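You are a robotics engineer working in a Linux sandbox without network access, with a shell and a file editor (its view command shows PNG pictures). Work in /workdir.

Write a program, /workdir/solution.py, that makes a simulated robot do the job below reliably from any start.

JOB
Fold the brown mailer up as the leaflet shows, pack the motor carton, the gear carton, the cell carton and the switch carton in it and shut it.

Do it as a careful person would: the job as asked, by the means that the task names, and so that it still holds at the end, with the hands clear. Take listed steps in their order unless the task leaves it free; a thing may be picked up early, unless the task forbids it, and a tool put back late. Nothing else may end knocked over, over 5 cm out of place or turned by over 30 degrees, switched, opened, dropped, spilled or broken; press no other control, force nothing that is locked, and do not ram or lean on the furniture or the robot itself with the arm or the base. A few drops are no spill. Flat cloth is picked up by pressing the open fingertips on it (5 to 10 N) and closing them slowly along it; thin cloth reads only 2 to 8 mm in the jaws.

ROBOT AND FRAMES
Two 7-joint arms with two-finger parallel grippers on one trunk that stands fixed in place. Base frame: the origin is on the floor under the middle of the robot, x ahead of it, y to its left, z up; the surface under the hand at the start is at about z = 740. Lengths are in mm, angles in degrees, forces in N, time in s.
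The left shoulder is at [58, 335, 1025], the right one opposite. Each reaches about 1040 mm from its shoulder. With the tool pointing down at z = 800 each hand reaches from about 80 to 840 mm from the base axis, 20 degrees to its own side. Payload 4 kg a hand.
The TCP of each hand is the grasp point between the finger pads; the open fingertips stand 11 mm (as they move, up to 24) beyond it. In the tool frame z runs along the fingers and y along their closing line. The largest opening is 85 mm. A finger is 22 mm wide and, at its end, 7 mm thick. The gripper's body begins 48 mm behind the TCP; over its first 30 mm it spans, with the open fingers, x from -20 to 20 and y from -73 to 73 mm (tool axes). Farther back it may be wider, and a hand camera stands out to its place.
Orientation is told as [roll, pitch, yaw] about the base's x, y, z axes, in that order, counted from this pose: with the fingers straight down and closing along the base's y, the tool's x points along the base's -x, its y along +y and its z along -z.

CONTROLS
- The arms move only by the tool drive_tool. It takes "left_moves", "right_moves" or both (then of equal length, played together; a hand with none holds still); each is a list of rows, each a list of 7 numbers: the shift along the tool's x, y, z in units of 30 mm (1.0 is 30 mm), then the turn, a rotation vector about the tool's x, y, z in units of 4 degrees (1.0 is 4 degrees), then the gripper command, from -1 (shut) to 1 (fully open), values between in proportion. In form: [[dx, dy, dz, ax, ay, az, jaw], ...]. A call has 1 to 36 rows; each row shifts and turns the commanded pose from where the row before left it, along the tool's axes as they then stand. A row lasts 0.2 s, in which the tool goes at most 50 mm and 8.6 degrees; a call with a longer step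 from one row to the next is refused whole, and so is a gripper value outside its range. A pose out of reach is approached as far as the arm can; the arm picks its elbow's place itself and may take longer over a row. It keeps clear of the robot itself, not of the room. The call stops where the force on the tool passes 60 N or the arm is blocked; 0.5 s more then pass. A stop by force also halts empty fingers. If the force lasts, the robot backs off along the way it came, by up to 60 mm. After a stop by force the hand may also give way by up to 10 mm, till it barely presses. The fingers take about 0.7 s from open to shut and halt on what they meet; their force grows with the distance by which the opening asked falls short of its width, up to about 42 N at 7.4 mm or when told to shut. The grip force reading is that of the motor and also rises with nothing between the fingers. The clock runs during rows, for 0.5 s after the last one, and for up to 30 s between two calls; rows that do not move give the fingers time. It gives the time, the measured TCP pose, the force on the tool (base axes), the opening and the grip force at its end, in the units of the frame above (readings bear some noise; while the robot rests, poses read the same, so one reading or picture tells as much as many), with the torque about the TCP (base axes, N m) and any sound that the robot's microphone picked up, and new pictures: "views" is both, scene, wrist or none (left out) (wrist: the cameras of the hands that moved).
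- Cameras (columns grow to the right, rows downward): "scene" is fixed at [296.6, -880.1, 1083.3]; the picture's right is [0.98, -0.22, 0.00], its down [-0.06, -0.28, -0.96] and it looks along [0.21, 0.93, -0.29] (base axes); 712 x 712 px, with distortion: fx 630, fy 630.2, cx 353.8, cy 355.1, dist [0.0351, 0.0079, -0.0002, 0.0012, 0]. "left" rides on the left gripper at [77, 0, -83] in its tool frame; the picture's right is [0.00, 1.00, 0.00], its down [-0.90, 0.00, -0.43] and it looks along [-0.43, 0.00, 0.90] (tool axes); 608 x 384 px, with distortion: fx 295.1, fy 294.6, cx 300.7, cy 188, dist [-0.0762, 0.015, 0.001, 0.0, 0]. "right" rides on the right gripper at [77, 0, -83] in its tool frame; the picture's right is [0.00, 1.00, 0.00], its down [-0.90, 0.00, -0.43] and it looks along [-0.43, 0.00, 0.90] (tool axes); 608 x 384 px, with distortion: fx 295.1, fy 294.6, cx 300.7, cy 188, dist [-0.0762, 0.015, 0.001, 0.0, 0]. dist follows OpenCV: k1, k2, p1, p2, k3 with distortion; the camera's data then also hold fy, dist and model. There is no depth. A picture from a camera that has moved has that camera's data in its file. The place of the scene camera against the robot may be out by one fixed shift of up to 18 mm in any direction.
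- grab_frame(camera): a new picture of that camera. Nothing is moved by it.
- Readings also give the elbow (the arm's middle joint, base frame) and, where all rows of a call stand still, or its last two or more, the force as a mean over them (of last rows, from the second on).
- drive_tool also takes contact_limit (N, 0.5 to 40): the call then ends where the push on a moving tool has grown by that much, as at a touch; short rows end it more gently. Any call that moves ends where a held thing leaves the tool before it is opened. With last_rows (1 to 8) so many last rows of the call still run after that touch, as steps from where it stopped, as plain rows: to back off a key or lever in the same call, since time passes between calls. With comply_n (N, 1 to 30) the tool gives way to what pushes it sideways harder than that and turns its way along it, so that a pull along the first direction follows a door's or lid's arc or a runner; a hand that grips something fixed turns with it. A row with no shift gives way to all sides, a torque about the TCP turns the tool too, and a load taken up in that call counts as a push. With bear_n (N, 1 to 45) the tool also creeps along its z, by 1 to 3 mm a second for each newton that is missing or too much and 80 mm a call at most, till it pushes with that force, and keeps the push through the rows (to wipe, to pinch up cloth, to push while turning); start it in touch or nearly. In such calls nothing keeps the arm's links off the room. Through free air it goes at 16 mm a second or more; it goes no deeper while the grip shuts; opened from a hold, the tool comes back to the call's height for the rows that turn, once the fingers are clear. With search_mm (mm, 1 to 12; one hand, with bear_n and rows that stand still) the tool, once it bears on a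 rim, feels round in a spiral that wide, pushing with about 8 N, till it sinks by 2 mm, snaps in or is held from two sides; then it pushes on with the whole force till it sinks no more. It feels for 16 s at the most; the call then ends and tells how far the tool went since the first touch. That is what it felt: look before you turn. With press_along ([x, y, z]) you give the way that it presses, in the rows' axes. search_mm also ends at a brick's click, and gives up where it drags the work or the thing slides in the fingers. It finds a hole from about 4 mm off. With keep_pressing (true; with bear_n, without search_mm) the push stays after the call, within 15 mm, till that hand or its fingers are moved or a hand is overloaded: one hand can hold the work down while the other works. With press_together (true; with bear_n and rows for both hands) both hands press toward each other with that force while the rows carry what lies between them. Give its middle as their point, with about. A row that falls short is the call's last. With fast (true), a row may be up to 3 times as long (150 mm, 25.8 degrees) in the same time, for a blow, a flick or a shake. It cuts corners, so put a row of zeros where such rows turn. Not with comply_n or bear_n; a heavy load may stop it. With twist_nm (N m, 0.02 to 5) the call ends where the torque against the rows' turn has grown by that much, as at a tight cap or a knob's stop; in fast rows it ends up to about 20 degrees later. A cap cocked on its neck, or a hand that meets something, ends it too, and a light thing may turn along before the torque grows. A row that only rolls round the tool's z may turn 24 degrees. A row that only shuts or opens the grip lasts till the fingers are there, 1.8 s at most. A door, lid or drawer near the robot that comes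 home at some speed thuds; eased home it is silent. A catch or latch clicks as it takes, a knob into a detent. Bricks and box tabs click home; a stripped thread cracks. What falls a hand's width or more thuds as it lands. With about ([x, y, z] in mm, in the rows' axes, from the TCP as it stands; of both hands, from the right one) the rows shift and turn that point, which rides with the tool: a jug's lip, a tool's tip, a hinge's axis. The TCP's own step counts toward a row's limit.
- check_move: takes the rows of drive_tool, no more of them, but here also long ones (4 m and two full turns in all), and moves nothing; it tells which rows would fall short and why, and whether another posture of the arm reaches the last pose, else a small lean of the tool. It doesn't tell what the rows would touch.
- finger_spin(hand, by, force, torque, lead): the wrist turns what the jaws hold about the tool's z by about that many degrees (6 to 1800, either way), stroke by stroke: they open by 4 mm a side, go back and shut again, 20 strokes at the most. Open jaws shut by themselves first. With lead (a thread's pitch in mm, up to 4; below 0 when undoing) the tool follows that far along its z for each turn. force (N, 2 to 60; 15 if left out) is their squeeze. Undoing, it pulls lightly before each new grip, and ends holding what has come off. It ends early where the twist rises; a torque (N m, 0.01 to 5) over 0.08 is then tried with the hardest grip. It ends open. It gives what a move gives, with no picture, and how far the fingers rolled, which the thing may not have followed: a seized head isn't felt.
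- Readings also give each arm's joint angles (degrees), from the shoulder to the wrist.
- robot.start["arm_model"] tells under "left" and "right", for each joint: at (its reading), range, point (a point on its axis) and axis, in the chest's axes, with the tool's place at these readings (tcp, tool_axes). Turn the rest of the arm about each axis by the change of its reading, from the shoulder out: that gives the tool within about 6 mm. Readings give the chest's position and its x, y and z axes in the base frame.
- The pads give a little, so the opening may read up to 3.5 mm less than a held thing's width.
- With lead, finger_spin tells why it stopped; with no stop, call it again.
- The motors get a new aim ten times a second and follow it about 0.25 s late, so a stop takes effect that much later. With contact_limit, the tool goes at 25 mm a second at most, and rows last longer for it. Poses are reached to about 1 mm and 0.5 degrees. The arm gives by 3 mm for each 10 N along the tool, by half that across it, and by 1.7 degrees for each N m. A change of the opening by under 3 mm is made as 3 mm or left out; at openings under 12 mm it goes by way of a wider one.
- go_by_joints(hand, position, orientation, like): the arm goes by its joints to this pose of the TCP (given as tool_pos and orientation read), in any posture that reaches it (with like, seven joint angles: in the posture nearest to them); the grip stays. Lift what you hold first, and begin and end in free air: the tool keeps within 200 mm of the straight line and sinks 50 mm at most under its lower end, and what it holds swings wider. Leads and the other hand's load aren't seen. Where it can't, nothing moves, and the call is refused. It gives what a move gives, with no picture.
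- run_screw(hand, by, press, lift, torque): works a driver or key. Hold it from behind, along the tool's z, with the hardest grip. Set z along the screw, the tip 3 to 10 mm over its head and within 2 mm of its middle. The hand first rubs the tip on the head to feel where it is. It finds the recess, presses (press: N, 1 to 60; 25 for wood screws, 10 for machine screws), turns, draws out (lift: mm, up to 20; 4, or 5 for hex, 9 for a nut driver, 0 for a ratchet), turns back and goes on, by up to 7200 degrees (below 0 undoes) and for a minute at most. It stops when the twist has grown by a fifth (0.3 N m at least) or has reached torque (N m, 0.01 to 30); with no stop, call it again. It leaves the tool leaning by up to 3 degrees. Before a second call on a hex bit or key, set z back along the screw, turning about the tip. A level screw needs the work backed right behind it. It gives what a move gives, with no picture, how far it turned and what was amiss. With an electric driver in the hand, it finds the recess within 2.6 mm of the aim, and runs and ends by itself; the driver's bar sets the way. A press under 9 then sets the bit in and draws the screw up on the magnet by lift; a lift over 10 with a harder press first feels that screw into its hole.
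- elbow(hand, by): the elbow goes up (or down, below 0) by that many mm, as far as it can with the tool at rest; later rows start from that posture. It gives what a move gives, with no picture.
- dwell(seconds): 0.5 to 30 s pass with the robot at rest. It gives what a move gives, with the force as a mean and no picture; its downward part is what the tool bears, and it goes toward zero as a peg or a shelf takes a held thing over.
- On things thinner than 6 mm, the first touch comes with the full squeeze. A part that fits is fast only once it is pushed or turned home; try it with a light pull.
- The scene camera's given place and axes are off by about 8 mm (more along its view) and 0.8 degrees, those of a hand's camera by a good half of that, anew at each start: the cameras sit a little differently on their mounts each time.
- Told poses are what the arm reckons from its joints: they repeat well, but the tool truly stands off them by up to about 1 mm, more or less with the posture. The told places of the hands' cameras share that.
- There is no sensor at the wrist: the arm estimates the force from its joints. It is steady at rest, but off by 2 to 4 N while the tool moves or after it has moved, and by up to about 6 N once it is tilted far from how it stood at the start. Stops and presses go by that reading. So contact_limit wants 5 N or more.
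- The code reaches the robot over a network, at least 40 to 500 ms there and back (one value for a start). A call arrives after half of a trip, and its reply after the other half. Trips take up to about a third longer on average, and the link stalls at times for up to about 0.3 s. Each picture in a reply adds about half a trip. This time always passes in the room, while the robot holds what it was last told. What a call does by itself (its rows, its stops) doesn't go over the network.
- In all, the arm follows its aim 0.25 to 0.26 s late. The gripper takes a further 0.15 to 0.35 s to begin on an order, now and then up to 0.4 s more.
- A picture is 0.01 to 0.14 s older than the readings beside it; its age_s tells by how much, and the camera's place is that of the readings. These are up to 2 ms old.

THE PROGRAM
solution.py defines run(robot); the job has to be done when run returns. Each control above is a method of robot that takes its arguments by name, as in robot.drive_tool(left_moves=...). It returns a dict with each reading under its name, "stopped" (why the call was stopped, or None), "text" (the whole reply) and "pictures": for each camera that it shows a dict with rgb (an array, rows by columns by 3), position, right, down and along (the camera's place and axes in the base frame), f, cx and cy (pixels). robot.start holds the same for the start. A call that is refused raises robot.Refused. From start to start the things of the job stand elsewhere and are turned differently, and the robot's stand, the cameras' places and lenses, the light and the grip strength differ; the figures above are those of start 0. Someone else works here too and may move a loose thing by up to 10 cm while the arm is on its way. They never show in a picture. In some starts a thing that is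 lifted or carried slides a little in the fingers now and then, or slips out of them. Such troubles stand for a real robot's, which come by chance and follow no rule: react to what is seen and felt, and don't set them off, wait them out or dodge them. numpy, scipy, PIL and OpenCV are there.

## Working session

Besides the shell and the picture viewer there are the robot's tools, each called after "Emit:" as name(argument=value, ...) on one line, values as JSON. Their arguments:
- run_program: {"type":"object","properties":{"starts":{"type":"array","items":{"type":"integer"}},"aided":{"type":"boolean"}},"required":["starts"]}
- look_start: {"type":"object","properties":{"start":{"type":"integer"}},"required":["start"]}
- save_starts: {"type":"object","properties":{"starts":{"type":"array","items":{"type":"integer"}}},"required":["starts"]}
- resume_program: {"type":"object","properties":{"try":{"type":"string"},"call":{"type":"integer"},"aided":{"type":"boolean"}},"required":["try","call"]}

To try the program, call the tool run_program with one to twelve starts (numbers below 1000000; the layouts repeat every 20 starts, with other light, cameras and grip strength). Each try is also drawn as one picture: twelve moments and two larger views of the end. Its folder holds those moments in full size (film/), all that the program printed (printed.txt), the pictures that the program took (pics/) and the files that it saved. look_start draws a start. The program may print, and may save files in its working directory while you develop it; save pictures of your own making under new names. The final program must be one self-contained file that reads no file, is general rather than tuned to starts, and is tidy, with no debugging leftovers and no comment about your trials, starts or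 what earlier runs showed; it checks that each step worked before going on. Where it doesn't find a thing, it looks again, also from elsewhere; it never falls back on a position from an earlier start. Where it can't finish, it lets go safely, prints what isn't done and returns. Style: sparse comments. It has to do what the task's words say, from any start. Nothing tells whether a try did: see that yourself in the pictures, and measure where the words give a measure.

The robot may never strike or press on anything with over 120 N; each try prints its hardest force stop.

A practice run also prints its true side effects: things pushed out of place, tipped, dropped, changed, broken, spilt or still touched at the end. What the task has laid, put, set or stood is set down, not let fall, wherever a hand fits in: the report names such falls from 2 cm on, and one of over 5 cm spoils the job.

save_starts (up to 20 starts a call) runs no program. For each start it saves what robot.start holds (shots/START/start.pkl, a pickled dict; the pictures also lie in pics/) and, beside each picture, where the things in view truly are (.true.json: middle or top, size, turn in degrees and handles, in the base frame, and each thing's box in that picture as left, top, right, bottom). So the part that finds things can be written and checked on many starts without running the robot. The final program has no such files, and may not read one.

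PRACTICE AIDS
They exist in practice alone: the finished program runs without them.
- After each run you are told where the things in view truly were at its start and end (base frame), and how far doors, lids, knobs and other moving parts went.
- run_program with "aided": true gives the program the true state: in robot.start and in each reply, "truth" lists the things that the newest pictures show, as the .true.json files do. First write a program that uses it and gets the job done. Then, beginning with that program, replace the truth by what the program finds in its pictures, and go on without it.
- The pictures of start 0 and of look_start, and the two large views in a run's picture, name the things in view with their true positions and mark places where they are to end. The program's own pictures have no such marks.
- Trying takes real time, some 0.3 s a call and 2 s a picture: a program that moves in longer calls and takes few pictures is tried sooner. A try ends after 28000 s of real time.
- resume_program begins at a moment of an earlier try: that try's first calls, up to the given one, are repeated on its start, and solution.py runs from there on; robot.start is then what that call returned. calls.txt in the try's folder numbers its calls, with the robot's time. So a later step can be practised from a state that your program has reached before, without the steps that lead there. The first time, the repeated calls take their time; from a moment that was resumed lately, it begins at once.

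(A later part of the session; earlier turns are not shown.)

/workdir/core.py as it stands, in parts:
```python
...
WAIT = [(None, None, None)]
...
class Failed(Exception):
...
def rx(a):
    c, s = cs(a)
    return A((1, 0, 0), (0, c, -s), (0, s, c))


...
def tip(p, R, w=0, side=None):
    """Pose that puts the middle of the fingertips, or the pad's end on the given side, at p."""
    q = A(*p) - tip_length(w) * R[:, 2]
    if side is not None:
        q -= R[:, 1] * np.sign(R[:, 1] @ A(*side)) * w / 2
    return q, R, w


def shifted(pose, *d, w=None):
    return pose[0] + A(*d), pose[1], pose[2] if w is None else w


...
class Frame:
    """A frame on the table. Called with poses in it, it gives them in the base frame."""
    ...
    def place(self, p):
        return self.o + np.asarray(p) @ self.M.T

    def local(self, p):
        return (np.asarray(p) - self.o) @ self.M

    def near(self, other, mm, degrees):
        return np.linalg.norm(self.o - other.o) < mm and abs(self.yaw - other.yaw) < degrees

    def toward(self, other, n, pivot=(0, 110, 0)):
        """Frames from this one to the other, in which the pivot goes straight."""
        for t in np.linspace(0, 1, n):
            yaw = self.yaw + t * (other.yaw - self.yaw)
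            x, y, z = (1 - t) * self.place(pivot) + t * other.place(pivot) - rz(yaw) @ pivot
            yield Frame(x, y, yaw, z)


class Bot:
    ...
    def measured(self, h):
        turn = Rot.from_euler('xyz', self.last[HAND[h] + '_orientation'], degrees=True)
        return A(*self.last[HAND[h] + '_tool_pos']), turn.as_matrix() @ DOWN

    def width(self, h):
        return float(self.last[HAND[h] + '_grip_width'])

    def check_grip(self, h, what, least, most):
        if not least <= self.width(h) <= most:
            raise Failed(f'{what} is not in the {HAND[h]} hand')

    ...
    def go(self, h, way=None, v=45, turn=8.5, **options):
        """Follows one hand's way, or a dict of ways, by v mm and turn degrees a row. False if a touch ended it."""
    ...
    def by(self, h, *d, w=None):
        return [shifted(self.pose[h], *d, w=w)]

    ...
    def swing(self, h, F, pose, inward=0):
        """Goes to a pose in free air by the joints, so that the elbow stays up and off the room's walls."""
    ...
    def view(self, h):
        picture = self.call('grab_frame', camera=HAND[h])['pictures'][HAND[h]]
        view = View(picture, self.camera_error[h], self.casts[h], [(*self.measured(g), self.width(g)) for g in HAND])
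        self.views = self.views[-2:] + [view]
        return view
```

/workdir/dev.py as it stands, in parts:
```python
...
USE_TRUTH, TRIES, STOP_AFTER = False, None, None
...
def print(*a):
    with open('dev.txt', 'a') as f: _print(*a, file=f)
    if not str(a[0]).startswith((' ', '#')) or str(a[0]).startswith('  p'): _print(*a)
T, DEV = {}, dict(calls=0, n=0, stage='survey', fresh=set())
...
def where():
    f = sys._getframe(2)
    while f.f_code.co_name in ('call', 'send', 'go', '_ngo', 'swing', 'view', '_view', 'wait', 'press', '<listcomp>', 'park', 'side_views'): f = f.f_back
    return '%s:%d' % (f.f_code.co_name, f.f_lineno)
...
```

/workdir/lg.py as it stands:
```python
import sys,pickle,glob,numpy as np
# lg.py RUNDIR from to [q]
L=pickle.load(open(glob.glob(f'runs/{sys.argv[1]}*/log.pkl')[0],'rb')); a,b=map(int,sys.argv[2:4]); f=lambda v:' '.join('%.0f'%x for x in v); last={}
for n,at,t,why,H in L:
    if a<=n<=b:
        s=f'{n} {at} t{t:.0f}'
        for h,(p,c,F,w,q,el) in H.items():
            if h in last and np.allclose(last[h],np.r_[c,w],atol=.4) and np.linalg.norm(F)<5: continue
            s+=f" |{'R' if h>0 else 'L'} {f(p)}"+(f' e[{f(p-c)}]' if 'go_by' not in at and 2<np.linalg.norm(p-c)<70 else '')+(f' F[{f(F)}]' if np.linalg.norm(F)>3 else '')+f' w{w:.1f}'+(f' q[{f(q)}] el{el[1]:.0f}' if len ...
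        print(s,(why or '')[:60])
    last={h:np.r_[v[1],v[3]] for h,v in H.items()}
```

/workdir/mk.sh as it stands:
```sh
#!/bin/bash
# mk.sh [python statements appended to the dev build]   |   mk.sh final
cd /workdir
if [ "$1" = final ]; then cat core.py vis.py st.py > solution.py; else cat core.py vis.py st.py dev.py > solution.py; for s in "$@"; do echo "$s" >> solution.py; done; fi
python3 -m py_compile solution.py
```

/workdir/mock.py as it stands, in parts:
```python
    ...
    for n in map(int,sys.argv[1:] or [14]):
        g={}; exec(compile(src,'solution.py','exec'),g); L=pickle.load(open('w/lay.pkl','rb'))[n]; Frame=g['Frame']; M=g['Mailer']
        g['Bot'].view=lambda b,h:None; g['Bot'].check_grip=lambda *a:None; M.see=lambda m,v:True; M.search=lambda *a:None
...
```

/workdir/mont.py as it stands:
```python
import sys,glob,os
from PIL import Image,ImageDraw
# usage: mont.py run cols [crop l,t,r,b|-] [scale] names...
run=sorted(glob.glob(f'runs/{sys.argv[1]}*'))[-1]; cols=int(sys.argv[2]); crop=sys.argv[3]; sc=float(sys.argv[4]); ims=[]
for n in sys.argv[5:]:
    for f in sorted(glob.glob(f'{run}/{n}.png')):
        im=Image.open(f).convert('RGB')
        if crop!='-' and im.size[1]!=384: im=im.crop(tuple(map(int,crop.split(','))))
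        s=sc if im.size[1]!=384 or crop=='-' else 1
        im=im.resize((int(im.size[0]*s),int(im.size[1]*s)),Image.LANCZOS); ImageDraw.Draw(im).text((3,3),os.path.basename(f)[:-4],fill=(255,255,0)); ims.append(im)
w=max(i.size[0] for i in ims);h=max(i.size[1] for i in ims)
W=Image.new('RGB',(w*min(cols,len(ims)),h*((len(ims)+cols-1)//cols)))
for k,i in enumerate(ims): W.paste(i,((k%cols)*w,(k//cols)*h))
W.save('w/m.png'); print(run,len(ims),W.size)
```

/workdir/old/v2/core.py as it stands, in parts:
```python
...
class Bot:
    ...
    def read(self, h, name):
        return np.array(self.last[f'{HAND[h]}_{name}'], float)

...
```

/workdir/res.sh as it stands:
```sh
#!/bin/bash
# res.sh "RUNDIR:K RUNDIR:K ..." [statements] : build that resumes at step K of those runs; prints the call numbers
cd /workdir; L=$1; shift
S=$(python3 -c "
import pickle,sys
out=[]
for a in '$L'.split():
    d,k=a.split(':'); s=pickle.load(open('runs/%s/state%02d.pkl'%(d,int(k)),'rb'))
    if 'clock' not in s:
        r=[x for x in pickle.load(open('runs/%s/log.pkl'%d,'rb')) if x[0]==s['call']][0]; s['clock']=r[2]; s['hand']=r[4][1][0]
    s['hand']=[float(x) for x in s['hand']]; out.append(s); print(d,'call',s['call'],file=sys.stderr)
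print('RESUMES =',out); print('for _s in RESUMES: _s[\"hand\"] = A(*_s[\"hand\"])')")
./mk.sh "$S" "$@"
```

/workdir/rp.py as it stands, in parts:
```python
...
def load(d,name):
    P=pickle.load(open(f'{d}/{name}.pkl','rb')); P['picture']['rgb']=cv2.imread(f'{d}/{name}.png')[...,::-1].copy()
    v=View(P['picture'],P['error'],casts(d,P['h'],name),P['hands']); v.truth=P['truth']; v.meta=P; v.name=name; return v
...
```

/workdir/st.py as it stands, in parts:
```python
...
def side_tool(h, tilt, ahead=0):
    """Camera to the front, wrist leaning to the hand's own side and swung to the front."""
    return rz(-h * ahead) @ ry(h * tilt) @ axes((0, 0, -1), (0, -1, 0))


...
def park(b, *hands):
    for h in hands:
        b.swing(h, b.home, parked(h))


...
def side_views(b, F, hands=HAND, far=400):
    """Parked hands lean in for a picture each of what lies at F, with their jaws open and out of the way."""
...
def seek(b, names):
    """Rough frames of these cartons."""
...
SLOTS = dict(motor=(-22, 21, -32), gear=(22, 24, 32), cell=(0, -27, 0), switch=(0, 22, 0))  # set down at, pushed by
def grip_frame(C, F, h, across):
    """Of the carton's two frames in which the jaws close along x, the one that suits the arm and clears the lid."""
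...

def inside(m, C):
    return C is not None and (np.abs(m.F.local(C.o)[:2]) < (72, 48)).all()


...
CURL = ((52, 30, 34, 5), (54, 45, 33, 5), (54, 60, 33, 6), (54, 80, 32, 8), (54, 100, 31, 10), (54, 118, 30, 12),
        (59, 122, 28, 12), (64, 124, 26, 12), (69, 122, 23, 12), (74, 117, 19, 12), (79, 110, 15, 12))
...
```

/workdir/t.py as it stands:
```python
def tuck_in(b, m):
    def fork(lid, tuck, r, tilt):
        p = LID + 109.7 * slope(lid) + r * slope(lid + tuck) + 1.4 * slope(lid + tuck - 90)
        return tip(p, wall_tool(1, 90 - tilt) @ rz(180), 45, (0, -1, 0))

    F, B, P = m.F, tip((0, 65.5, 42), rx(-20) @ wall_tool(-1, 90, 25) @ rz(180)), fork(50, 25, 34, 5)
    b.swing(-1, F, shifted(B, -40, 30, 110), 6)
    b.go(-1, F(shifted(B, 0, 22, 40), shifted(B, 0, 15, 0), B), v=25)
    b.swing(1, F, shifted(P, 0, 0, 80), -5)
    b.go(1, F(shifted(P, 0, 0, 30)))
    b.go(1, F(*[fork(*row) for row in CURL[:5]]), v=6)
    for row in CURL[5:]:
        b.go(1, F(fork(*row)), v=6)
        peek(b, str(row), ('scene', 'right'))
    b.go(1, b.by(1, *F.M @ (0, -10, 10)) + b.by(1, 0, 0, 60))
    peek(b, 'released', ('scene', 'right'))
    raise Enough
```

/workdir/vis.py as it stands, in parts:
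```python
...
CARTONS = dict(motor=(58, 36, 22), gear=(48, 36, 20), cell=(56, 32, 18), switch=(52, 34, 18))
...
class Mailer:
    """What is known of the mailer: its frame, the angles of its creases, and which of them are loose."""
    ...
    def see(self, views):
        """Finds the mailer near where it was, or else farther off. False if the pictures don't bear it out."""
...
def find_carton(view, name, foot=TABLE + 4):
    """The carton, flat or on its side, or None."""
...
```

```bash
cd /workdir; python3 - <<'E'
s=open('st.py').read()
a=s.index('def inside(m, C):'); e=s.index('# Lid\n')
new='''class Grip:
    """Hand h's hold on a carton, across its width or else by its ends. In its frame K the jaws close along x."""

    def __init__(self, b, h, name, across):
        self.b, self.h, self.name, self.across = b, h, name, across
        self.R, self.K, self.w = rx(20 * across) @ side_tool(h, 0), None, None

    def __call__(self, x, y, z, gap=None):
        """The hand's pose with the carton's foot at this place. With a gap the jaws stand that much wider."""
        P = tip((0, 2 * self.across, 7 + self.across), self.R, self.w)
        return shifted(P, x, y, z, w=0 if gap is None else self.w + gap)

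    def hover(self, C, F):
        """Comes down over the carton look by look, and gives it as last seen."""
        self.K, self.w = grip_frame(C, F, self.h, self.across), C.size[self.across]
        self.b.swing(self.h, self.K, self(0, 0, 120), 6)
        for z in (120, 40, 40, 40):
            self.b.go(self.h, self.K(self(0, 0, z, 26)))
            C, before = find_carton(self.b.view(self.h), self.name), self.K
            if C:
                turn = (C.yaw + 90 * self.across - before.yaw + 90) % 180 - 90
                self.K, self.w = Frame(*C.o[:2], before.yaw + turn, C.o[2]), C.size[self.across]
            if not C or not self.K.near(before, 40, 30):
                raise Failed('it is no longer under the hand')
            if z < 100 and self.K.near(before, 5, 5):
                break
        return C

    def neighbour(self):
        """Another carton on which a finger would come down, or None."""
        fingers = self.K.o[:2], (self.w + 54, 32), self.K.yaw
        for N in [find_carton(self.b.views[-1], name) for name in CARTONS if name != self.name]:
            if N and cv2.rotatedRectangleIntersection((N.o[:2], N.size[:2], N.yaw), fingers)[0]:
                return N

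    def take(self):
        self.b.go(self.h, self.K(self(0, 0, 35, 26)))
        if not self.b.go(self.h, self.K(self(0, 0, 0, 26)), contact_limit=10):
            raise Failed('the fingers touched something')
        self.carry(self.K(self(0, 0, 0)) + WAIT * 4)

    def carry(self, way):
        self.b.go(self.h, way, v=35)
        self.b.check_grip(self.h, f'the {self.name} carton', self.w - 4, self.w + 3)

    def set_down(self, F, x, y, z):
        """Lowers the carton to z or till it touches, and gives the height of its foot."""
        self.b.go(self.h, F(self(x, y, z)), contact_limit=10)
        return F.local(self.b.measured(self.h)[0])[2] - self(0, 0, 0)[0][2]


def set_apart(b, m, grip, C, N):
    """Takes carton C by its other sides and moves it away from its neighbour N."""
    h, away = grip.h, grip.K.M[:, 0] * -25 * np.sign(grip.K.local(N.o)[0])
    b.go(h, grip.K(grip(0, 0, 120)))
    park(b, h)
    grip = Grip(b, h, grip.name, not grip.across)
    grip.hover(C, m.F)
    grip.take()
    x, y, _ = away @ grip.K.M
    grip.carry(grip.K(grip(0, 0, 10), grip(x, y, 10)))
    height = grip.set_down(grip.K, x, y, 0)
    b.go(h, grip.K(grip(x, y, height, 8)) + WAIT * 4 + grip.K(grip(x, y, 120, 8)), v=20)
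    park(b, h)


def inside(m, C):
    return C is not None and (np.abs(m.F.local(C.o)[:2]) < (72, 48)).all()


def packed(b, m, name):
    return any(inside(m, find_carton(view, name)) for view in b.views)


def pack(b, m, name, seen):
    """Picks a carton up, sets it down in its slot and pushes it aside to leave room for the fingers next time."""
    def behind(gap, z):
        return tip((u - np.sign(push) * (grip.w / 2 + 13 + gap), v + 2, z), grip.R)

    C = seen.pop(name, None) or seek(b, [name])[name]
    if inside(m, C):
        return
    h, (u, v, push) = 1 if C.o[1] < m.F.o[1] else -1, SLOTS[name]
    grip = Grip(b, h, name, name != 'cell')
    C, N = grip.hover(C, m.F), grip.neighbour()
    if N:
        return set_apart(b, m, grip, C, N)
    grip.take()
    side = Frame(*m.F.place((280 * h, -10, 0))[:2], m.F.yaw - 20 * h)
    way = [E(grip(0, 0, 45))[0] for E in grip.K.toward(side, 5, (0, 0, 0))]
    try:
        grip.carry(way)
        if not m.see(side_views(b, m.F, [-h])):
            raise Failed('the box is not found')
        F = m.F
        grip.carry(F(grip(200 * h, -10, 82)))
        grip.carry(F(grip(u, -10, 82), grip(u, v, 72)))
        height = grip.set_down(F, u, v, 2)
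        if height > 30:
            b.go(h, F(grip(u, v, 90), grip(u, -10, 90), grip(200 * h, -10, 90)))
            raise Failed('it does not go down')
    except Failed:
        if b.width(h) > 10:
            b.go(h, b.by(h, 0, 0, 10) + way[::-1], v=35)
            grip.set_down(grip.K, 0, 0, -4)
        raise
    b.go(h, F(grip(u, v, max(height, 2.5), 5)) + WAIT * 4 + F(grip(u, v, height + 24, 5)), v=12)
    if push and height < 10:
        b.go(h, F(behind(5, C.size[2] + 20)) + WAIT * 2 + F(behind(5, 11)), v=15)
        b.go(h, F(behind(-abs(push), 11), behind(3 - abs(push), 14)), v=7)
    b.go(h, b.by(h, 0, 0, 40) + F(grip(u / 2, 0, 125)))
    b.view(h)
    b.go(h, side(grip(0, 0, 150)))
    park(b, h)


'''
open('st.py','w').write(s[:a]+new+s[e:])
E
cat > w/nb.py <<'E'
import sys; sys.path.insert(0,'/workdir')
from rp import *
class B: pass
n=0
for d in sorted(glob.glob('/workdir/runs/04[67]_*')):
    for f in sorted(glob.glob(d+'/v0*.pkl')):
        P=pickle.load(open(f,'rb'))
        if not P['stage'].startswith('pack') or not P['at'].startswith('pack') or P['hands'][0 if P['h']==1 else 1][0][2]>830: continue
        v=load(d,os.path.basename(f)[:-4]); name=P['stage'][4:]; C=find_carton(v,name)
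        if not C: print(f,'none'); continue
        b=B(); b.views=[v]; g=Grip(b,P['h'],name,name!='cell'); g.K=Frame(*C.o[:2],C.yaw+90*g.across); g.w=C.size[g.across]; t=time.time(); N=g.neighbour(); n+=1
        if N: print(f[14:],name,g.K.local(N.o),N.size,N.misfit,round(time.time()-t,2))
print(n)
E
python3 w/nb.py; sed -n 156,165p runs/047_start69/calls.txt | tr '\n' ';'; python3 lg.py 047_start69 155 166 | cut -c1-100
```

```text
046_start55/v026.pkl motor [ 70.2 -11.2   4. ] (52, 34, 18) 0.18698627029678314 0.17
046_start58/v020.pkl motor [62.7 -3.5  4. ] (52, 34, 18) 0.12127879867762338 0.08
046_start58/v021.pkl motor [62.5 -4.1  4. ] (52, 34, 18) 0.1620741856083809 0.09
047_start69/v020.pkl motor [52.6 -3.4  4. ] (52, 34, 18) 0.21910155956542565 0.08
047_start69/v021.pkl motor [53. -3.  4.] (52, 34, 18) 0.20415873162521234 0.08
047_start69/v027.pkl motor [53.4 -3.4  4. ] (52, 34, 18) 0.3442244312431305 0.08
88
156 459.8 s drive_tool;157 460.6 s drive_tool;158 462.2 s drive_tool;159 463.4 s go_by_joints;160 468.8 s go_by_joints;161 471.1 s drive_tool;162 471.2 s grab_frame;163 471.4 s grab_frame;164 474.1 s drive_tool;165 475.4 s drive_tool;155 loosen:1017 t457 |R 463 -235 1110 w20.0 |L 309 444 783 w62.1 
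156 loosen:1017 t460 |L 325 451 830 w82.1 
157 rise:1020 t461 
158 rise:1020 t462 |L 324 452 1039 w82.1 
159 <lambda>:1023 t463 
160 <lambda>:1023 t469 |R 464 -234 1060 w20.0 
161 look:537 t471 |R 496 -84 1042 w84.9 |L 496 236 1042 w85.1 
164 look:537 t474 |R 464 -235 1060 w0.0 |L 464 385 1060 w0.0 
165 seek:545 t475 
```

```bash
cd /workdir; sed -i 's/(self.w + 54, 32)/(self.w + 46, 30)/' st.py; python3 w/nb.py; ./res.sh "047_start69:6" "RESUMES[0].update(call=164); STOP_AFTER=6"
```

```text
047_start69/v020.pkl motor [52.6 -3.4  4. ] (52, 34, 18) 0.21910155956542565 0.09
047_start69/v021.pkl motor [53. -3.  4.] (52, 34, 18) 0.20415873162521234 0.08
047_start69/v027.pkl motor [53.4 -3.4  4. ] (52, 34, 18) 0.3442244312431305 0.09
88047_start69 call 145
```

Emit:
resume_program(try="047_start69", call=164, aided=true)

```text
start 69: the program ran to its end; ended at 567 s after 53 calls; force stops 0; side effects: none; picture: runs/051_start69/film.png
truly, at the start (base frame, mm): brown mailer middle [423.0, 130.0, 741.0], turned -59.0 degrees; motor carton middle [327.0, 412.0, 755.0], turned 23.0 degrees; brown mailer inside top [427.0, 132.0, 743.0], turned -59.0 degrees; gear carton middle [441.0, -254.0, 754.0], turned -15.0 degrees; cell carton middle [418.0, -339.0, 753.0], turned -20.0 degrees; switch carton middle [287.0, 490.0, 753.0], turned 27.0 degrees; brown mailer right inner wall middle [518.0, -25.0, 741.0], turned to 0.0 degrees (shut 90.0, open 0.0); brown mailer right wall top middle [501.0, 2.0, 741.0], turned to 0.0 degrees (shut 90.0, open 0.0); brown mailer right outer wall middle [484.0, 30.0, 741.0], turned to -0.0 degrees (shut 90.0, open 0.0); brown mailer right front ear middle [408.0, -7.0, 741.0], turned to -0.0 degrees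 (shut 90.0, open 0.0); white kit tray middle [430.0, -297.0, 745.0], turned -16.0 degrees; brown mailer left back ear middle [438.0, 268.0, 741.0], turned to 0.0 degrees (shut 90.0, open 0.0); brown mailer left lid wing middle [518.0, 303.0, 741.0], turned to 0.0 degrees (shut 90.0, open 0.0); brown mailer right back ear middle [552.0, 80.0, 741.0], turned to 0.0 degrees (shut 90.0, open 0.0); brown mailer left wall top middle [346.0, 259.0, 741.0], turned to 0.0 degrees (shut 90.0, open 0.0); brown mailer left inner wall middle [329.0, 286.0, 741.0], turned to 0.0 degrees (shut 90.0, open 0.0)
truly, at the end (base frame, mm): brown mailer middle [487.0, 76.0, 741.0], turned -90.0 degrees; motor carton middle [504.0, 130.0, 754.0], turned -180.0 degrees; brown mailer inside top [491.0, 76.0, 743.0], turned -90.0 degrees; gear carton middle [441.0, -254.0, 754.0], turned -15.0 degrees; cell carton middle [418.0, -339.0, 753.0], turned -20.0 degrees; brown mailer left lid wing middle [545.0, 174.0, 855.0], turned to 0.5 degrees (shut 90.0, open 0.0); brown mailer right lid wing middle [545.0, -22.0, 855.0], turned to -1.4 degrees (shut 90.0, open 0.0); white kit tray middle [430.0, -297.0, 745.0], turned -16.0 degrees; brown mailer left wall top middle [487.0, 161.0, 800.0], turned to 82.6 degrees (shut 90.0, open 0.0); brown mailer tuck flap middle [547.0, 76.0, 935.0], turned to 0.1 degrees (shut 90.0, open 0.0); brown mailer right wall top middle [487.0, -9.0, 800.0], turned to 87.0 degrees (shut 90.0, open 0.0); white kit tray middle [307.0, 451.0, 745.0], turned 27.0 degrees; brown mailer left outer wall middle [487.0, 164.0, 771.0], turned to 89.6 degrees (shut 90.0, open 0.0); brown mailer right outer wall middle [487.0, -13.0, 771.0], turned to 89.5 degrees (shut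 90.0, open 0.0); brown mailer right front ear middle [455.0, -9.0, 770.0], turned to 89.5 degrees (shut 90.0, open 0.0); brown mailer left inner wall middle [487.0, 157.0, 772.0], turned to 96.6 degrees (shut 90.0, open 0.0)
truly, parts that move: brown mailer right inner wall turns from 90 (shut) to 0 (open) degrees: 0 at the start, 0 to 100.7 on the way, 92.3 at the end; brown mailer right wall top turns from 90 (shut) to 0 (open) degrees: 0 at the start, 0 to 99.1 on the way, 87 at the end; brown mailer right outer wall turns from 90 (shut) to 0 (open) degrees: -0 at the start, -2.8 to 93.4 on the way, 89.5 at the end; brown mailer right front ear turns from 90 (shut) to 0 (open) degrees: -0 at the start, -0 to 143.2 on the way, 89.5 at the end; brown mailer left back ear turns from 90 (shut) to 0 (open) degrees: 0 at the start, 0 to 126.9 on the way, 89.5 at the end; brown mailer left lid wing turns from 90 (shut) to 0 (open) degrees: 0 at the start, 0 to 0.6 on the way, 0.5 at the end; brown mailer right back ear turns from 90 (shut) to 0 (open) degrees: 0 at the start, -1.5 to 132.9 on the way, 89.5 at the end; brown mailer left wall top turns from 90 (shut) to 0 (open) degrees: 0 at the start, 0 to 98.7 on the way, 82.6 at the end
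end t 566.5 calls 217 clicks 0
```

```bash
cd /workdir
cat runs/051_start69/dev.txt | cut -c1-160; python3 mont.py 051 3 - 0.66 v50[3-9] v51[0-3]
```

```text
#6 packmotor call 164 t 474.1
  v501 motor [305. 443.] mf 0.4 [-1.5 -0.3] 0
  v502 motor [304. 441.] mf 0.2 [-3.1 -1.9] -1
  v502 gear none
  v502 cell none
  v502 switch [284. 491.] mf 0.3 [-3.2 -0.4] -1
  v503 motor [306. 445.] mf 0.4 [-1.3  1.9] 0
  v504 motor [305. 446.] mf 0.3 [-1.5  3.1] 0
  v505 486 76 -90.3 ag 0.98 err [-0.9  0.3] -0.3 tilt 0 l=-1/-1
  v504 motor [305. 446.] mf 0.3 [-1.5  3.1] 0
  v505 motor none
  v506 motor none
  v507 motor none
  v508 motor [317. 423.] mf 0.5 [-2.4  2.6] 0
  v509 motor [317. 419.] mf 0.4 [-1.8 -1.2] 0
  v510 motor [316. 418.] mf 0.2 [-3.5 -1.6] 0
  v510 gear none
  v510 cell none
  v510 switch [284. 491.] mf 0.2 [-3.2  0.2] -1
  v511 486 77 -90.6 ag 0.98 err [-1.2  0.8] -0.6 tilt 0 l=-1/-1
  STOP 206 set_down:885 stopped in row 2 (left hand): the force on the tool changed by as much as was as
  v513 486 76 -90.3 ag 0.99 err [-0.9  0.5] -0.3 tilt 0 l=-1/-1
  v512 motor [506. 132.] mf 0.4 [2.1 1.8] -1
   motor [-54.  18.  14.] -180
runs/051_start69 11 (1203, 1012)
```

View /workdir/w/m.png

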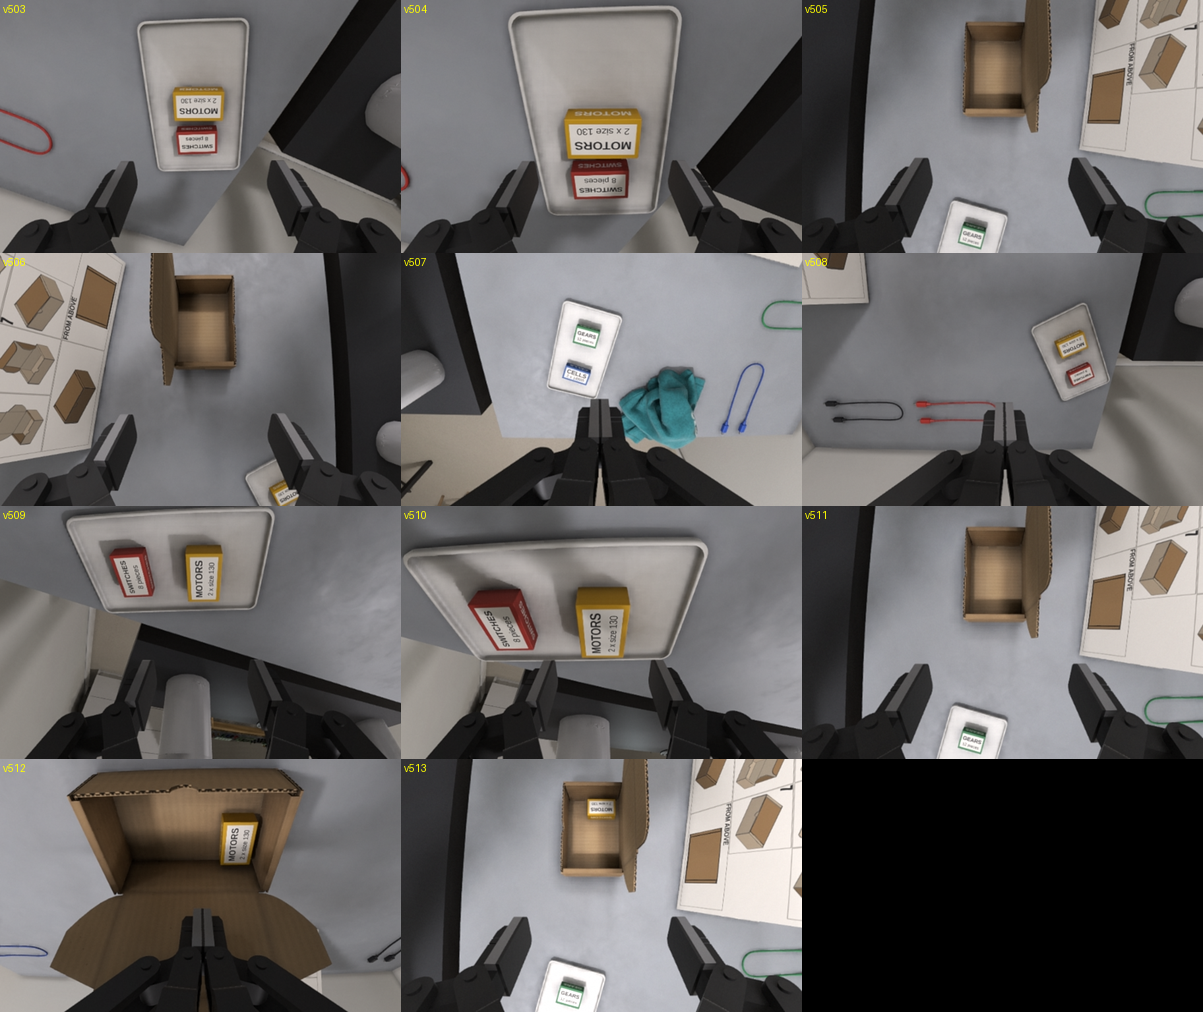

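```bash
cd /workdir; cat > w/moved.py <<'E'
import pickle,glob,numpy as np,sys
for d in sorted(x for a in sys.argv[1:] for x in glob.glob(f'/workdir/runs/{a}_*')):
    last={}; out=[]
    for f in sorted(glob.glob(d+'/v[0-9]*.pkl')):
        P=pickle.load(open(f,'rb'))
        for k,v in P['truth'].items():
            if k.endswith('carton') or (k=='brown mailer' and P['stage'] in('survey','crease_walls') and not P['at'].startswith('look')):
                c=np.array(v['centre'])
                if k in last and np.linalg.norm(c-last[k])>10 and c[2]<765 and last[k][2]<765 and abs(c[1])>150 or k=='brown mailer' and k in last and np.linalg.norm(c-last[k])>10: out.append((f[-8:-4],P['stage'],k,(c-last[k]).tolist()))
                last[k]=c
    print(d[14:],[o for o in out if abs(o[3][1])<120])
E
python3 w/moved.py 043 046 047 | grep -v "\[\]"; cat shots/0/pics/000_scene.true.json | head -c 600; grep -il "someone\|moved by" runs/*/calls.txt runs/*/printed.txt | head
```

```text
046_start55 [('v021', 'packmotor', 'motor carton', [-41.0, -45.0, 5.0])]
046_start58 [('v020', 'packmotor', 'motor carton', [7.0, -29.0, 0.0])]
047_start69 [('v020', 'packmotor', 'motor carton', [-20.0, 31.0, 0.0])]
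{"time_s": 0.0, "things": [{"name": "brown mailer", "centre": [524.0, -4.0, 741.0], "size": [176.0, 113.0, 3.0], "yaw": -126.0, "tilt": 0, "foot_top_z": [740.0, 743.0], "box": [303, 380, 414, 430]}, {"name": "motor carton", "centre": [586.0, 357.0, 755.0], "size": [58.0, 36.0, 22.0], "yaw": -89.0, "tilt": 0, "foot_top_z": [744.0, 766.0], "box": [339, 325, 362, 342]}, {"name": "brown mailer inside", "top": [527.0, -7.0, 743.0], "size": [132.0, 86.0], "yaw": -126.0}, {"name": "gear carton", "centre": [435.0, -351.0, 754.0], "size": [48.0, 36.0, 20.0], "yaw": 82.0, "tilt": 0, "foot_top_z": [744.0
```

```bash
cd /workdir; python3 - <<'E'
import pickle
L=pickle.load(open('w/lay.pkl','rb'))
xy={n:tuple(L[n]['brown mailer']['centre'][:2]) for n in range(20)}
open('t.py','w').write('XY = %r\n'%xy+'''
import inspect
FAULTS = {0: 'carry', 1: 'arc', 2: 'moved1', 3: 'lifted', 4: 'block', 5: 'overbox', 6: 'beside', 7: 'moved5', 8: 'wings', 10: 'carry'}
STOPS = dict(carry=2, arc=2, moved1=2, lifted=4, block=5, moved5=6)
_go2, _step2, _front, _see2, _survey2 = Bot.go, step, on_front, Mailer.see, survey
def once(name):
    if DEV.get('fault') == name:
        DEV['fault'] = None; print('FAULT', name, DEV['calls']); return True
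def survey(b):
    global STOP_AFTER
    m, c = _survey2(b)
    DEV['fault'] = FAULTS.get(min(XY, key=lambda n: np.linalg.norm(m.F.o[:2] - XY[n]))); STOP_AFTER = STOPS.get(DEV['fault'])
    return m, c
def slip(b, h, w=40):
    _go2(b, h, b.by(h, 0, 0, 0, w=w) + WAIT * 6 + b.by(h, 0, 0, 0, w=0) + WAIT * 3)
def _fgo(b, h, way=None, **k):
    f = sys._getframe(1); name = f.f_code.co_name; DEV[name] = DEV.get(name, 0) + 1; n = DEV[name]
    if name == 'crease_walls' and n == 1 and once('carry'):
        _go2(b, h, way[:4], **k); slip(b, h, 85); way = way[4:]
    r = _go2(b, h, way, **k)
    if name == 'crease_walls' and n == 2 and once('arc'): slip(b, h, 85)
    if name == 'crease_side' and n == 1 and once('lifted'): slip(b, 1, 85)
    if name == 'carry' and n == 4 and once('overbox'): slip(b, h, 60)
    if name == 'carry' and n == 7 and once('beside'): slip(b, h, 60)
    return r
Bot.go = _fgo
def on_front(h, phi, *a, **k):
    return _front(h, 97 if phi == 87.4 and once('block') else phi, *a, **k)
def _fsee(m, views):
    ok = _see2(m, views)
    if sys._getframe(1).f_code.co_name == 'lift_front' and DEV.get('fault') == 'moved1':
        sys._getframe(1).f_locals['F'].o += (25, 35, 0); m.F = sys._getframe(1).f_locals['F']; once('moved1')
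    return ok
Mailer.see = _fsee
def step(b, m, what, *a):
    if DEV.get('k') == 4 and once('moved5'): m.F = Frame(m.F.o[0] + 30, m.F.o[1] + 40, m.F.yaw + 8)
    if DEV.get('k') == 10 and once('wings'): m.F = Frame(m.F.o[0], m.F.o[1] + 18, m.F.yaw)
    _step2(b, m, what, *a)
''')
s=open('dev.py').read().replace("'_ngo', 'swing'","'_ngo', '_fgo', 'swing'"); open('dev.py','w').write(s)
E
./mk.sh "$(cat t.py)"
```

```text
(no output)
```

Emit:
run_program(starts=[80,81,82,83,84,85,86,87,88,90], aided=true)

```text
start 80: the program ran to its end; ended at 158 s after 73 calls; force stops 0; side effects: none; picture: runs/052_start80/film.png
truly, at the start (base frame, mm): brown mailer middle [524.0, -4.0, 741.0], turned -126.0 degrees; motor carton middle [586.0, 357.0, 755.0], turned -89.0 degrees; brown mailer inside top [527.0, -7.0, 743.0], turned -126.0 degrees; gear carton middle [435.0, -351.0, 754.0], turned 82.0 degrees; cell carton middle [522.0, -363.0, 753.0], turned 78.0 degrees; switch carton middle [674.0, 365.0, 753.0], turned -85.0 degrees; brown mailer right lid wing middle [604.0, -184.0, 741.0], turned to 0.0 degrees (shut 90.0, open 0.0); brown mailer right back ear middle [528.0, -143.0, 741.0], turned to 0.0 degrees (shut 90.0, open 0.0); white kit tray middle [479.0, -357.0, 745.0], turned 82.0 degrees; brown mailer right inner wall middle [417.0, -151.0, 741.0], turned to 0.0 degrees (shut 90.0, open 0.0); brown mailer right wall top middle [436.0, -126.0, 741.0], turned to 0.0 degrees (shut 90.0, open 0.0); brown mailer right outer wall middle [455.0, -99.0, 741.0], turned to -0.0 degrees (shut 90.0, open 0.0); brown mailer lid middle [661.0, -104.0, 741.0], turned to -0.0 degrees (shut 90.0, open 0.0); brown mailer back wall middle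 [593.0, -55.0, 741.0], turned to -0.0 degrees (shut 90.0, open 0.0); brown mailer tuck flap middle [726.0, -151.0, 741.0], turned to -0.0 degrees (shut 90.0, open 0.0); brown mailer left front ear middle [520.0, 134.0, 741.0], turned to -0.0 degrees (shut 90.0, open 0.0)
truly, at the end (base frame, mm): brown mailer middle [521.0, 1.0, 770.0], turned -82.0 degrees; motor carton middle [586.0, 357.0, 755.0], turned -89.0 degrees; brown mailer inside top [525.0, 1.0, 769.0], turned -82.0 degrees; gear carton middle [435.0, -351.0, 754.0], turned 82.0 degrees; cell carton middle [522.0, -363.0, 753.0], turned 78.0 degrees; switch carton middle [674.0, 365.0, 753.0], turned -85.0 degrees; brown mailer right front ear middle [468.0, -117.0, 817.0], turned to 0.0 degrees (shut 90.0, open 0.0); brown mailer left inner wall middle [496.0, 181.0, 770.0], turned to -0.0 degrees (shut 90.0, open 0.0); white kit tray middle [479.0, -357.0, 745.0], turned 82.0 degrees; brown mailer right inner wall middle [545.0, -179.0, 770.0], turned to -0.0 degrees (shut 90.0, open 0.0); brown mailer left front ear middle [438.0, 100.0, 817.0], turned to -0.0 degrees (shut 90.0, open 0.0); brown mailer left wall top middle [501.0, 149.0, 770.0], turned to -0.0 degrees (shut 90.0, open 0.0); brown mailer right wall top middle [541.0, -148.0, 770.0], turned to -0.0 degrees (shut 90.0, open 0.0); brown mailer right outer wall middle [536.0, -116.0, 770.0], turned to 0.0 degrees (shut 90.0, open 0.0); brown mailer left outer wall middle [505.0, 117.0, 770.0], turned to 0.1 degrees (shut 90.0, open 0.0); white kit tray middle [630.0, 361.0, 745.0], turned -85.0 degrees
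truly, parts that move: brown mailer right lid wing turns from 90 (shut) to 0 (open) degrees: 0 at the start, 0 to 0.6 on the way, 0.6 at the end; brown mailer right back ear turns from 90 (shut) to 0 (open) degrees: 0 at the start, 0 to 0.3 on the way, 0.3 at the end; brown mailer right inner wall turns from 90 (shut) to 0 (open) degrees: 0 at the start, 0 to 0 on the way, -0 at the end; brown mailer right wall top turns from 90 (shut) to 0 (open) degrees: 0 at the start, 0 to 0 on the way, -0 at the end; brown mailer right outer wall turns from 90 (shut) to 0 (open) degrees: -0 at the start, -0 to 1.4 on the way, 0 at the end; brown mailer lid turns from 90 (shut) to 0 (open) degrees: -0 at the start, -0 to 0.6 on the way, 0.5 at the end; brown mailer back wall turns from 90 (shut) to 0 (open) degrees: -0 at the start, -0 to 74.4 on the way, 28.9 at the end; brown mailer tuck flap turns from 90 (shut) to 0 (open) degrees: -0 at the start, -0 to -0 on the way, -0 at the end
FAULT carry 28
raising the front and back walls: the front wall is not in the left hand
raising the front and back walls: the front wall is not in the right hand
raising the front and back walls: the front wall is not in the right hand
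Not done (it did not work): raising the front and back walls, folding the left ears in, folding the right ears in, locking the right side, locking the left side, packing the motor carton, packing the gear carton, packing the cell carton, packing the switch carton, bending the flaps, putting the wings in, shutting the lid
end t 157.8 calls 73 clicks 0

start 81: the program ran to its end; ended at 187 s after 69 calls; force stops 0; side effects: none; picture: runs/052_start81/film.png
truly, at the start (base frame, mm): brown mailer middle [527.0, -27.0, 741.0], turned -115.0 degrees; motor carton middle [521.0, 388.0, 755.0], turned -96.0 degrees; brown mailer inside top [531.0, -28.0, 743.0], turned -115.0 degrees; gear carton middle [513.0, -403.0, 754.0], turned 161.0 degrees; cell carton middle [542.0, -320.0, 753.0], turned 156.0 degrees; switch carton middle [609.0, 385.0, 753.0], turned -92.0 degrees; brown mailer left front ear middle [497.0, 109.0, 741.0], turned to -0.0 degrees (shut 90.0, open 0.0); white kit tray middle [565.0, 387.0, 745.0], turned -92.0 degrees; brown mailer left inner wall middle [604.0, 138.0, 741.0], turned to 0.0 degrees (shut 90.0, open 0.0); brown mailer left wall top middle [591.0, 109.0, 741.0], turned to 0.0 degrees (shut 90.0, open 0.0); brown mailer right inner wall middle [450.0, -191.0, 741.0], turned to 0.0 degrees (shut 90.0, open 0.0); brown mailer right wall top middle [464.0, -162.0, 741.0], turned to 0.0 degrees (shut 90.0, open 0.0); brown mailer left outer wall middle [577.0, 80.0, 741.0], turned to -0.0 degrees (shut 90.0, open 0.0); brown mailer right outer wall middle [477.0, -133.0, 741.0], turned to -0.0 degrees (shut 90.0, open 0.0); brown mailer right front ear middle [404.0, -90.0, 741.0], turned to -0.0 degrees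 (shut 90.0, open 0.0); brown mailer right back ear middle [557.0, -162.0, 741.0], turned to 0.0 degrees (shut 90.0, open 0.0)
truly, at the end (base frame, mm): brown mailer middle [488.0, 35.0, 741.0], turned -90.0 degrees; motor carton middle [521.0, 388.0, 755.0], turned -96.0 degrees; brown mailer inside top [492.0, 35.0, 743.0], turned -90.0 degrees; gear carton middle [513.0, -403.0, 754.0], turned 161.0 degrees; cell carton middle [542.0, -320.0, 753.0], turned 156.0 degrees; switch carton middle [609.0, 385.0, 753.0], turned -92.0 degrees; brown mailer left inner wall middle [487.0, 185.0, 812.0], turned to 1.4 degrees (shut 90.0, open 0.0); brown mailer left lid wing middle [586.0, 134.0, 847.0], turned to 0.6 degrees (shut 90.0, open 0.0); brown mailer right lid wing middle [587.0, -62.0, 847.0], turned to 0.2 degrees (shut 90.0, open 0.0); brown mailer left wall top middle [487.0, 165.0, 788.0], turned to 1.3 degrees (shut 90.0, open 0.0); white kit tray middle [528.0, -361.0, 745.0], turned 161.0 degrees; white kit tray middle [565.0, 387.0, 745.0], turned -92.0 degrees; brown mailer right inner wall middle [488.0, -146.0, 743.0], turned to 0.0 degrees (shut 90.0, open 0.0); brown mailer right wall top middle [488.0, -114.0, 742.0], turned to 1.0 degrees (shut 90.0, open 0.0); brown mailer left front ear middle [438.0, 127.0, 778.0], turned to 75.0 degrees (shut 90.0, open 0.0); brown mailer right front ear middle [418.0, -75.0, 766.0], turned to 1.0 degrees (shut 90.0, open 0.0)
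truly, parts that move: brown mailer left front ear turns from 90 (shut) to 0 (open) degrees: -0 at the start, -0 to 144.4 on the way, 75 at the end; brown mailer left inner wall turns from 90 (shut) to 0 (open) degrees: 0 at the start, 0 to 6.3 on the way, 1.4 at the end; brown mailer left wall top turns from 90 (shut) to 0 (open) degrees: 0 at the start, 0 to 9 on the way, 1.3 at the end; brown mailer right inner wall turns from 90 (shut) to 0 (open) degrees: 0 at the start, 0 to 0 on the way, 0 at the end; brown mailer right wall top turns from 90 (shut) to 0 (open) degrees: 0 at the start, 0 to 1.1 on the way, 1 at the end; brown mailer left outer wall turns from 90 (shut) to 0 (open) degrees: -0 at the start, -0 to 93.2 on the way, 48.4 at the end; brown mailer right outer wall turns from 90 (shut) to 0 (open) degrees: -0 at the start, -2.1 to 2.3 on the way, 0.6 at the end; brown mailer right front ear turns from 90 (shut) to 0 (open) degrees: -0 at the start, -0 to 1.1 on the way, 1 at the end
FAULT arc 33
end t 186.5 calls 69 clicks 0

start 82: the program ran to its end; ended at 265 s after 108 calls; force stops 0; side effects: none; picture: runs/052_start82/film.png
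truly, at the start (base frame, mm): brown mailer middle [507.0, 44.0, 741.0], turned -103.0 degrees; motor carton middle [556.0, 366.0, 755.0], turned 18.0 degrees; brown mailer inside top [511.0, 43.0, 743.0], turned -103.0 degrees; gear carton middle [490.0, -301.0, 754.0], turned 19.0 degrees; cell carton middle [519.0, -384.0, 753.0], turned 15.0 degrees; switch carton middle [522.0, 447.0, 753.0], turned 23.0 degrees; brown mailer right inner wall middle [465.0, -133.0, 741.0], turned to 0.0 degrees (shut 90.0, open 0.0); brown mailer right wall top middle [472.0, -102.0, 741.0], turned to 0.0 degrees (shut 90.0, open 0.0); brown mailer right back ear middle [564.0, -83.0, 741.0], turned to 0.0 degrees (shut 90.0, open 0.0); brown mailer right outer wall middle [480.0, -71.0, 741.0], turned to -0.0 degrees (shut 90.0, open 0.0); white kit tray middle [504.0, -343.0, 745.0], turned 19.0 degrees; brown mailer left inner wall middle [548.0, 220.0, 741.0], turned to 0.0 degrees (shut 90.0, open 0.0); brown mailer left front ear middle [450.0, 170.0, 741.0], turned to -0.0 degrees (shut 90.0, open 0.0); brown mailer left wall top middle [541.0, 190.0, 741.0], turned to 0.0 degrees (shut 90.0, open 0.0); brown mailer left outer wall middle [534.0, 158.0, 741.0], turned to -0.0 degrees (shut 90.0, open 0.0); brown mailer right lid wing middle [650.0, -91.0, 741.0], turned to 0.0 degrees (shut 90.0, open 0.0)
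truly, at the end (base frame, mm): brown mailer middle [486.0, 34.0, 741.0], turned -90.0 degrees; motor carton middle [556.0, 366.0, 755.0], turned 18.0 degrees; brown mailer inside top [490.0, 34.0, 743.0], turned -90.0 degrees; gear carton middle [490.0, -301.0, 754.0], turned 19.0 degrees; cell carton middle [519.0, -384.0, 753.0], turned 15.0 degrees; switch carton middle [522.0, 447.0, 753.0], turned 23.0 degrees; brown mailer left inner wall middle [486.0, 184.0, 812.0], turned to 1.4 degrees (shut 90.0, open 0.0); brown mailer right lid wing middle [582.0, -65.0, 848.0], turned to 0.3 degrees (shut 90.0, open 0.0); brown mailer left lid wing middle [583.0, 132.0, 848.0], turned to 0.5 degrees (shut 90.0, open 0.0); white kit tray middle [504.0, -343.0, 745.0], turned 19.0 degrees; brown mailer left wall top middle [486.0, 164.0, 787.0], turned to 1.3 degrees (shut 90.0, open 0.0); white kit tray middle [539.0, 406.0, 745.0], turned 23.0 degrees; brown mailer right inner wall middle [485.0, -147.0, 743.0], turned to 0.0 degrees (shut 90.0, open 0.0); brown mailer right wall top middle [485.0, -116.0, 742.0], turned to 0.2 degrees (shut 90.0, open 0.0); brown mailer right front ear middle [415.0, -75.0, 766.0], turned to 0.2 degrees (shut 90.0, open 0.0); brown mailer left front ear middle [437.0, 126.0, 777.0], turned to 74.0 degrees (shut 90.0, open 0.0)
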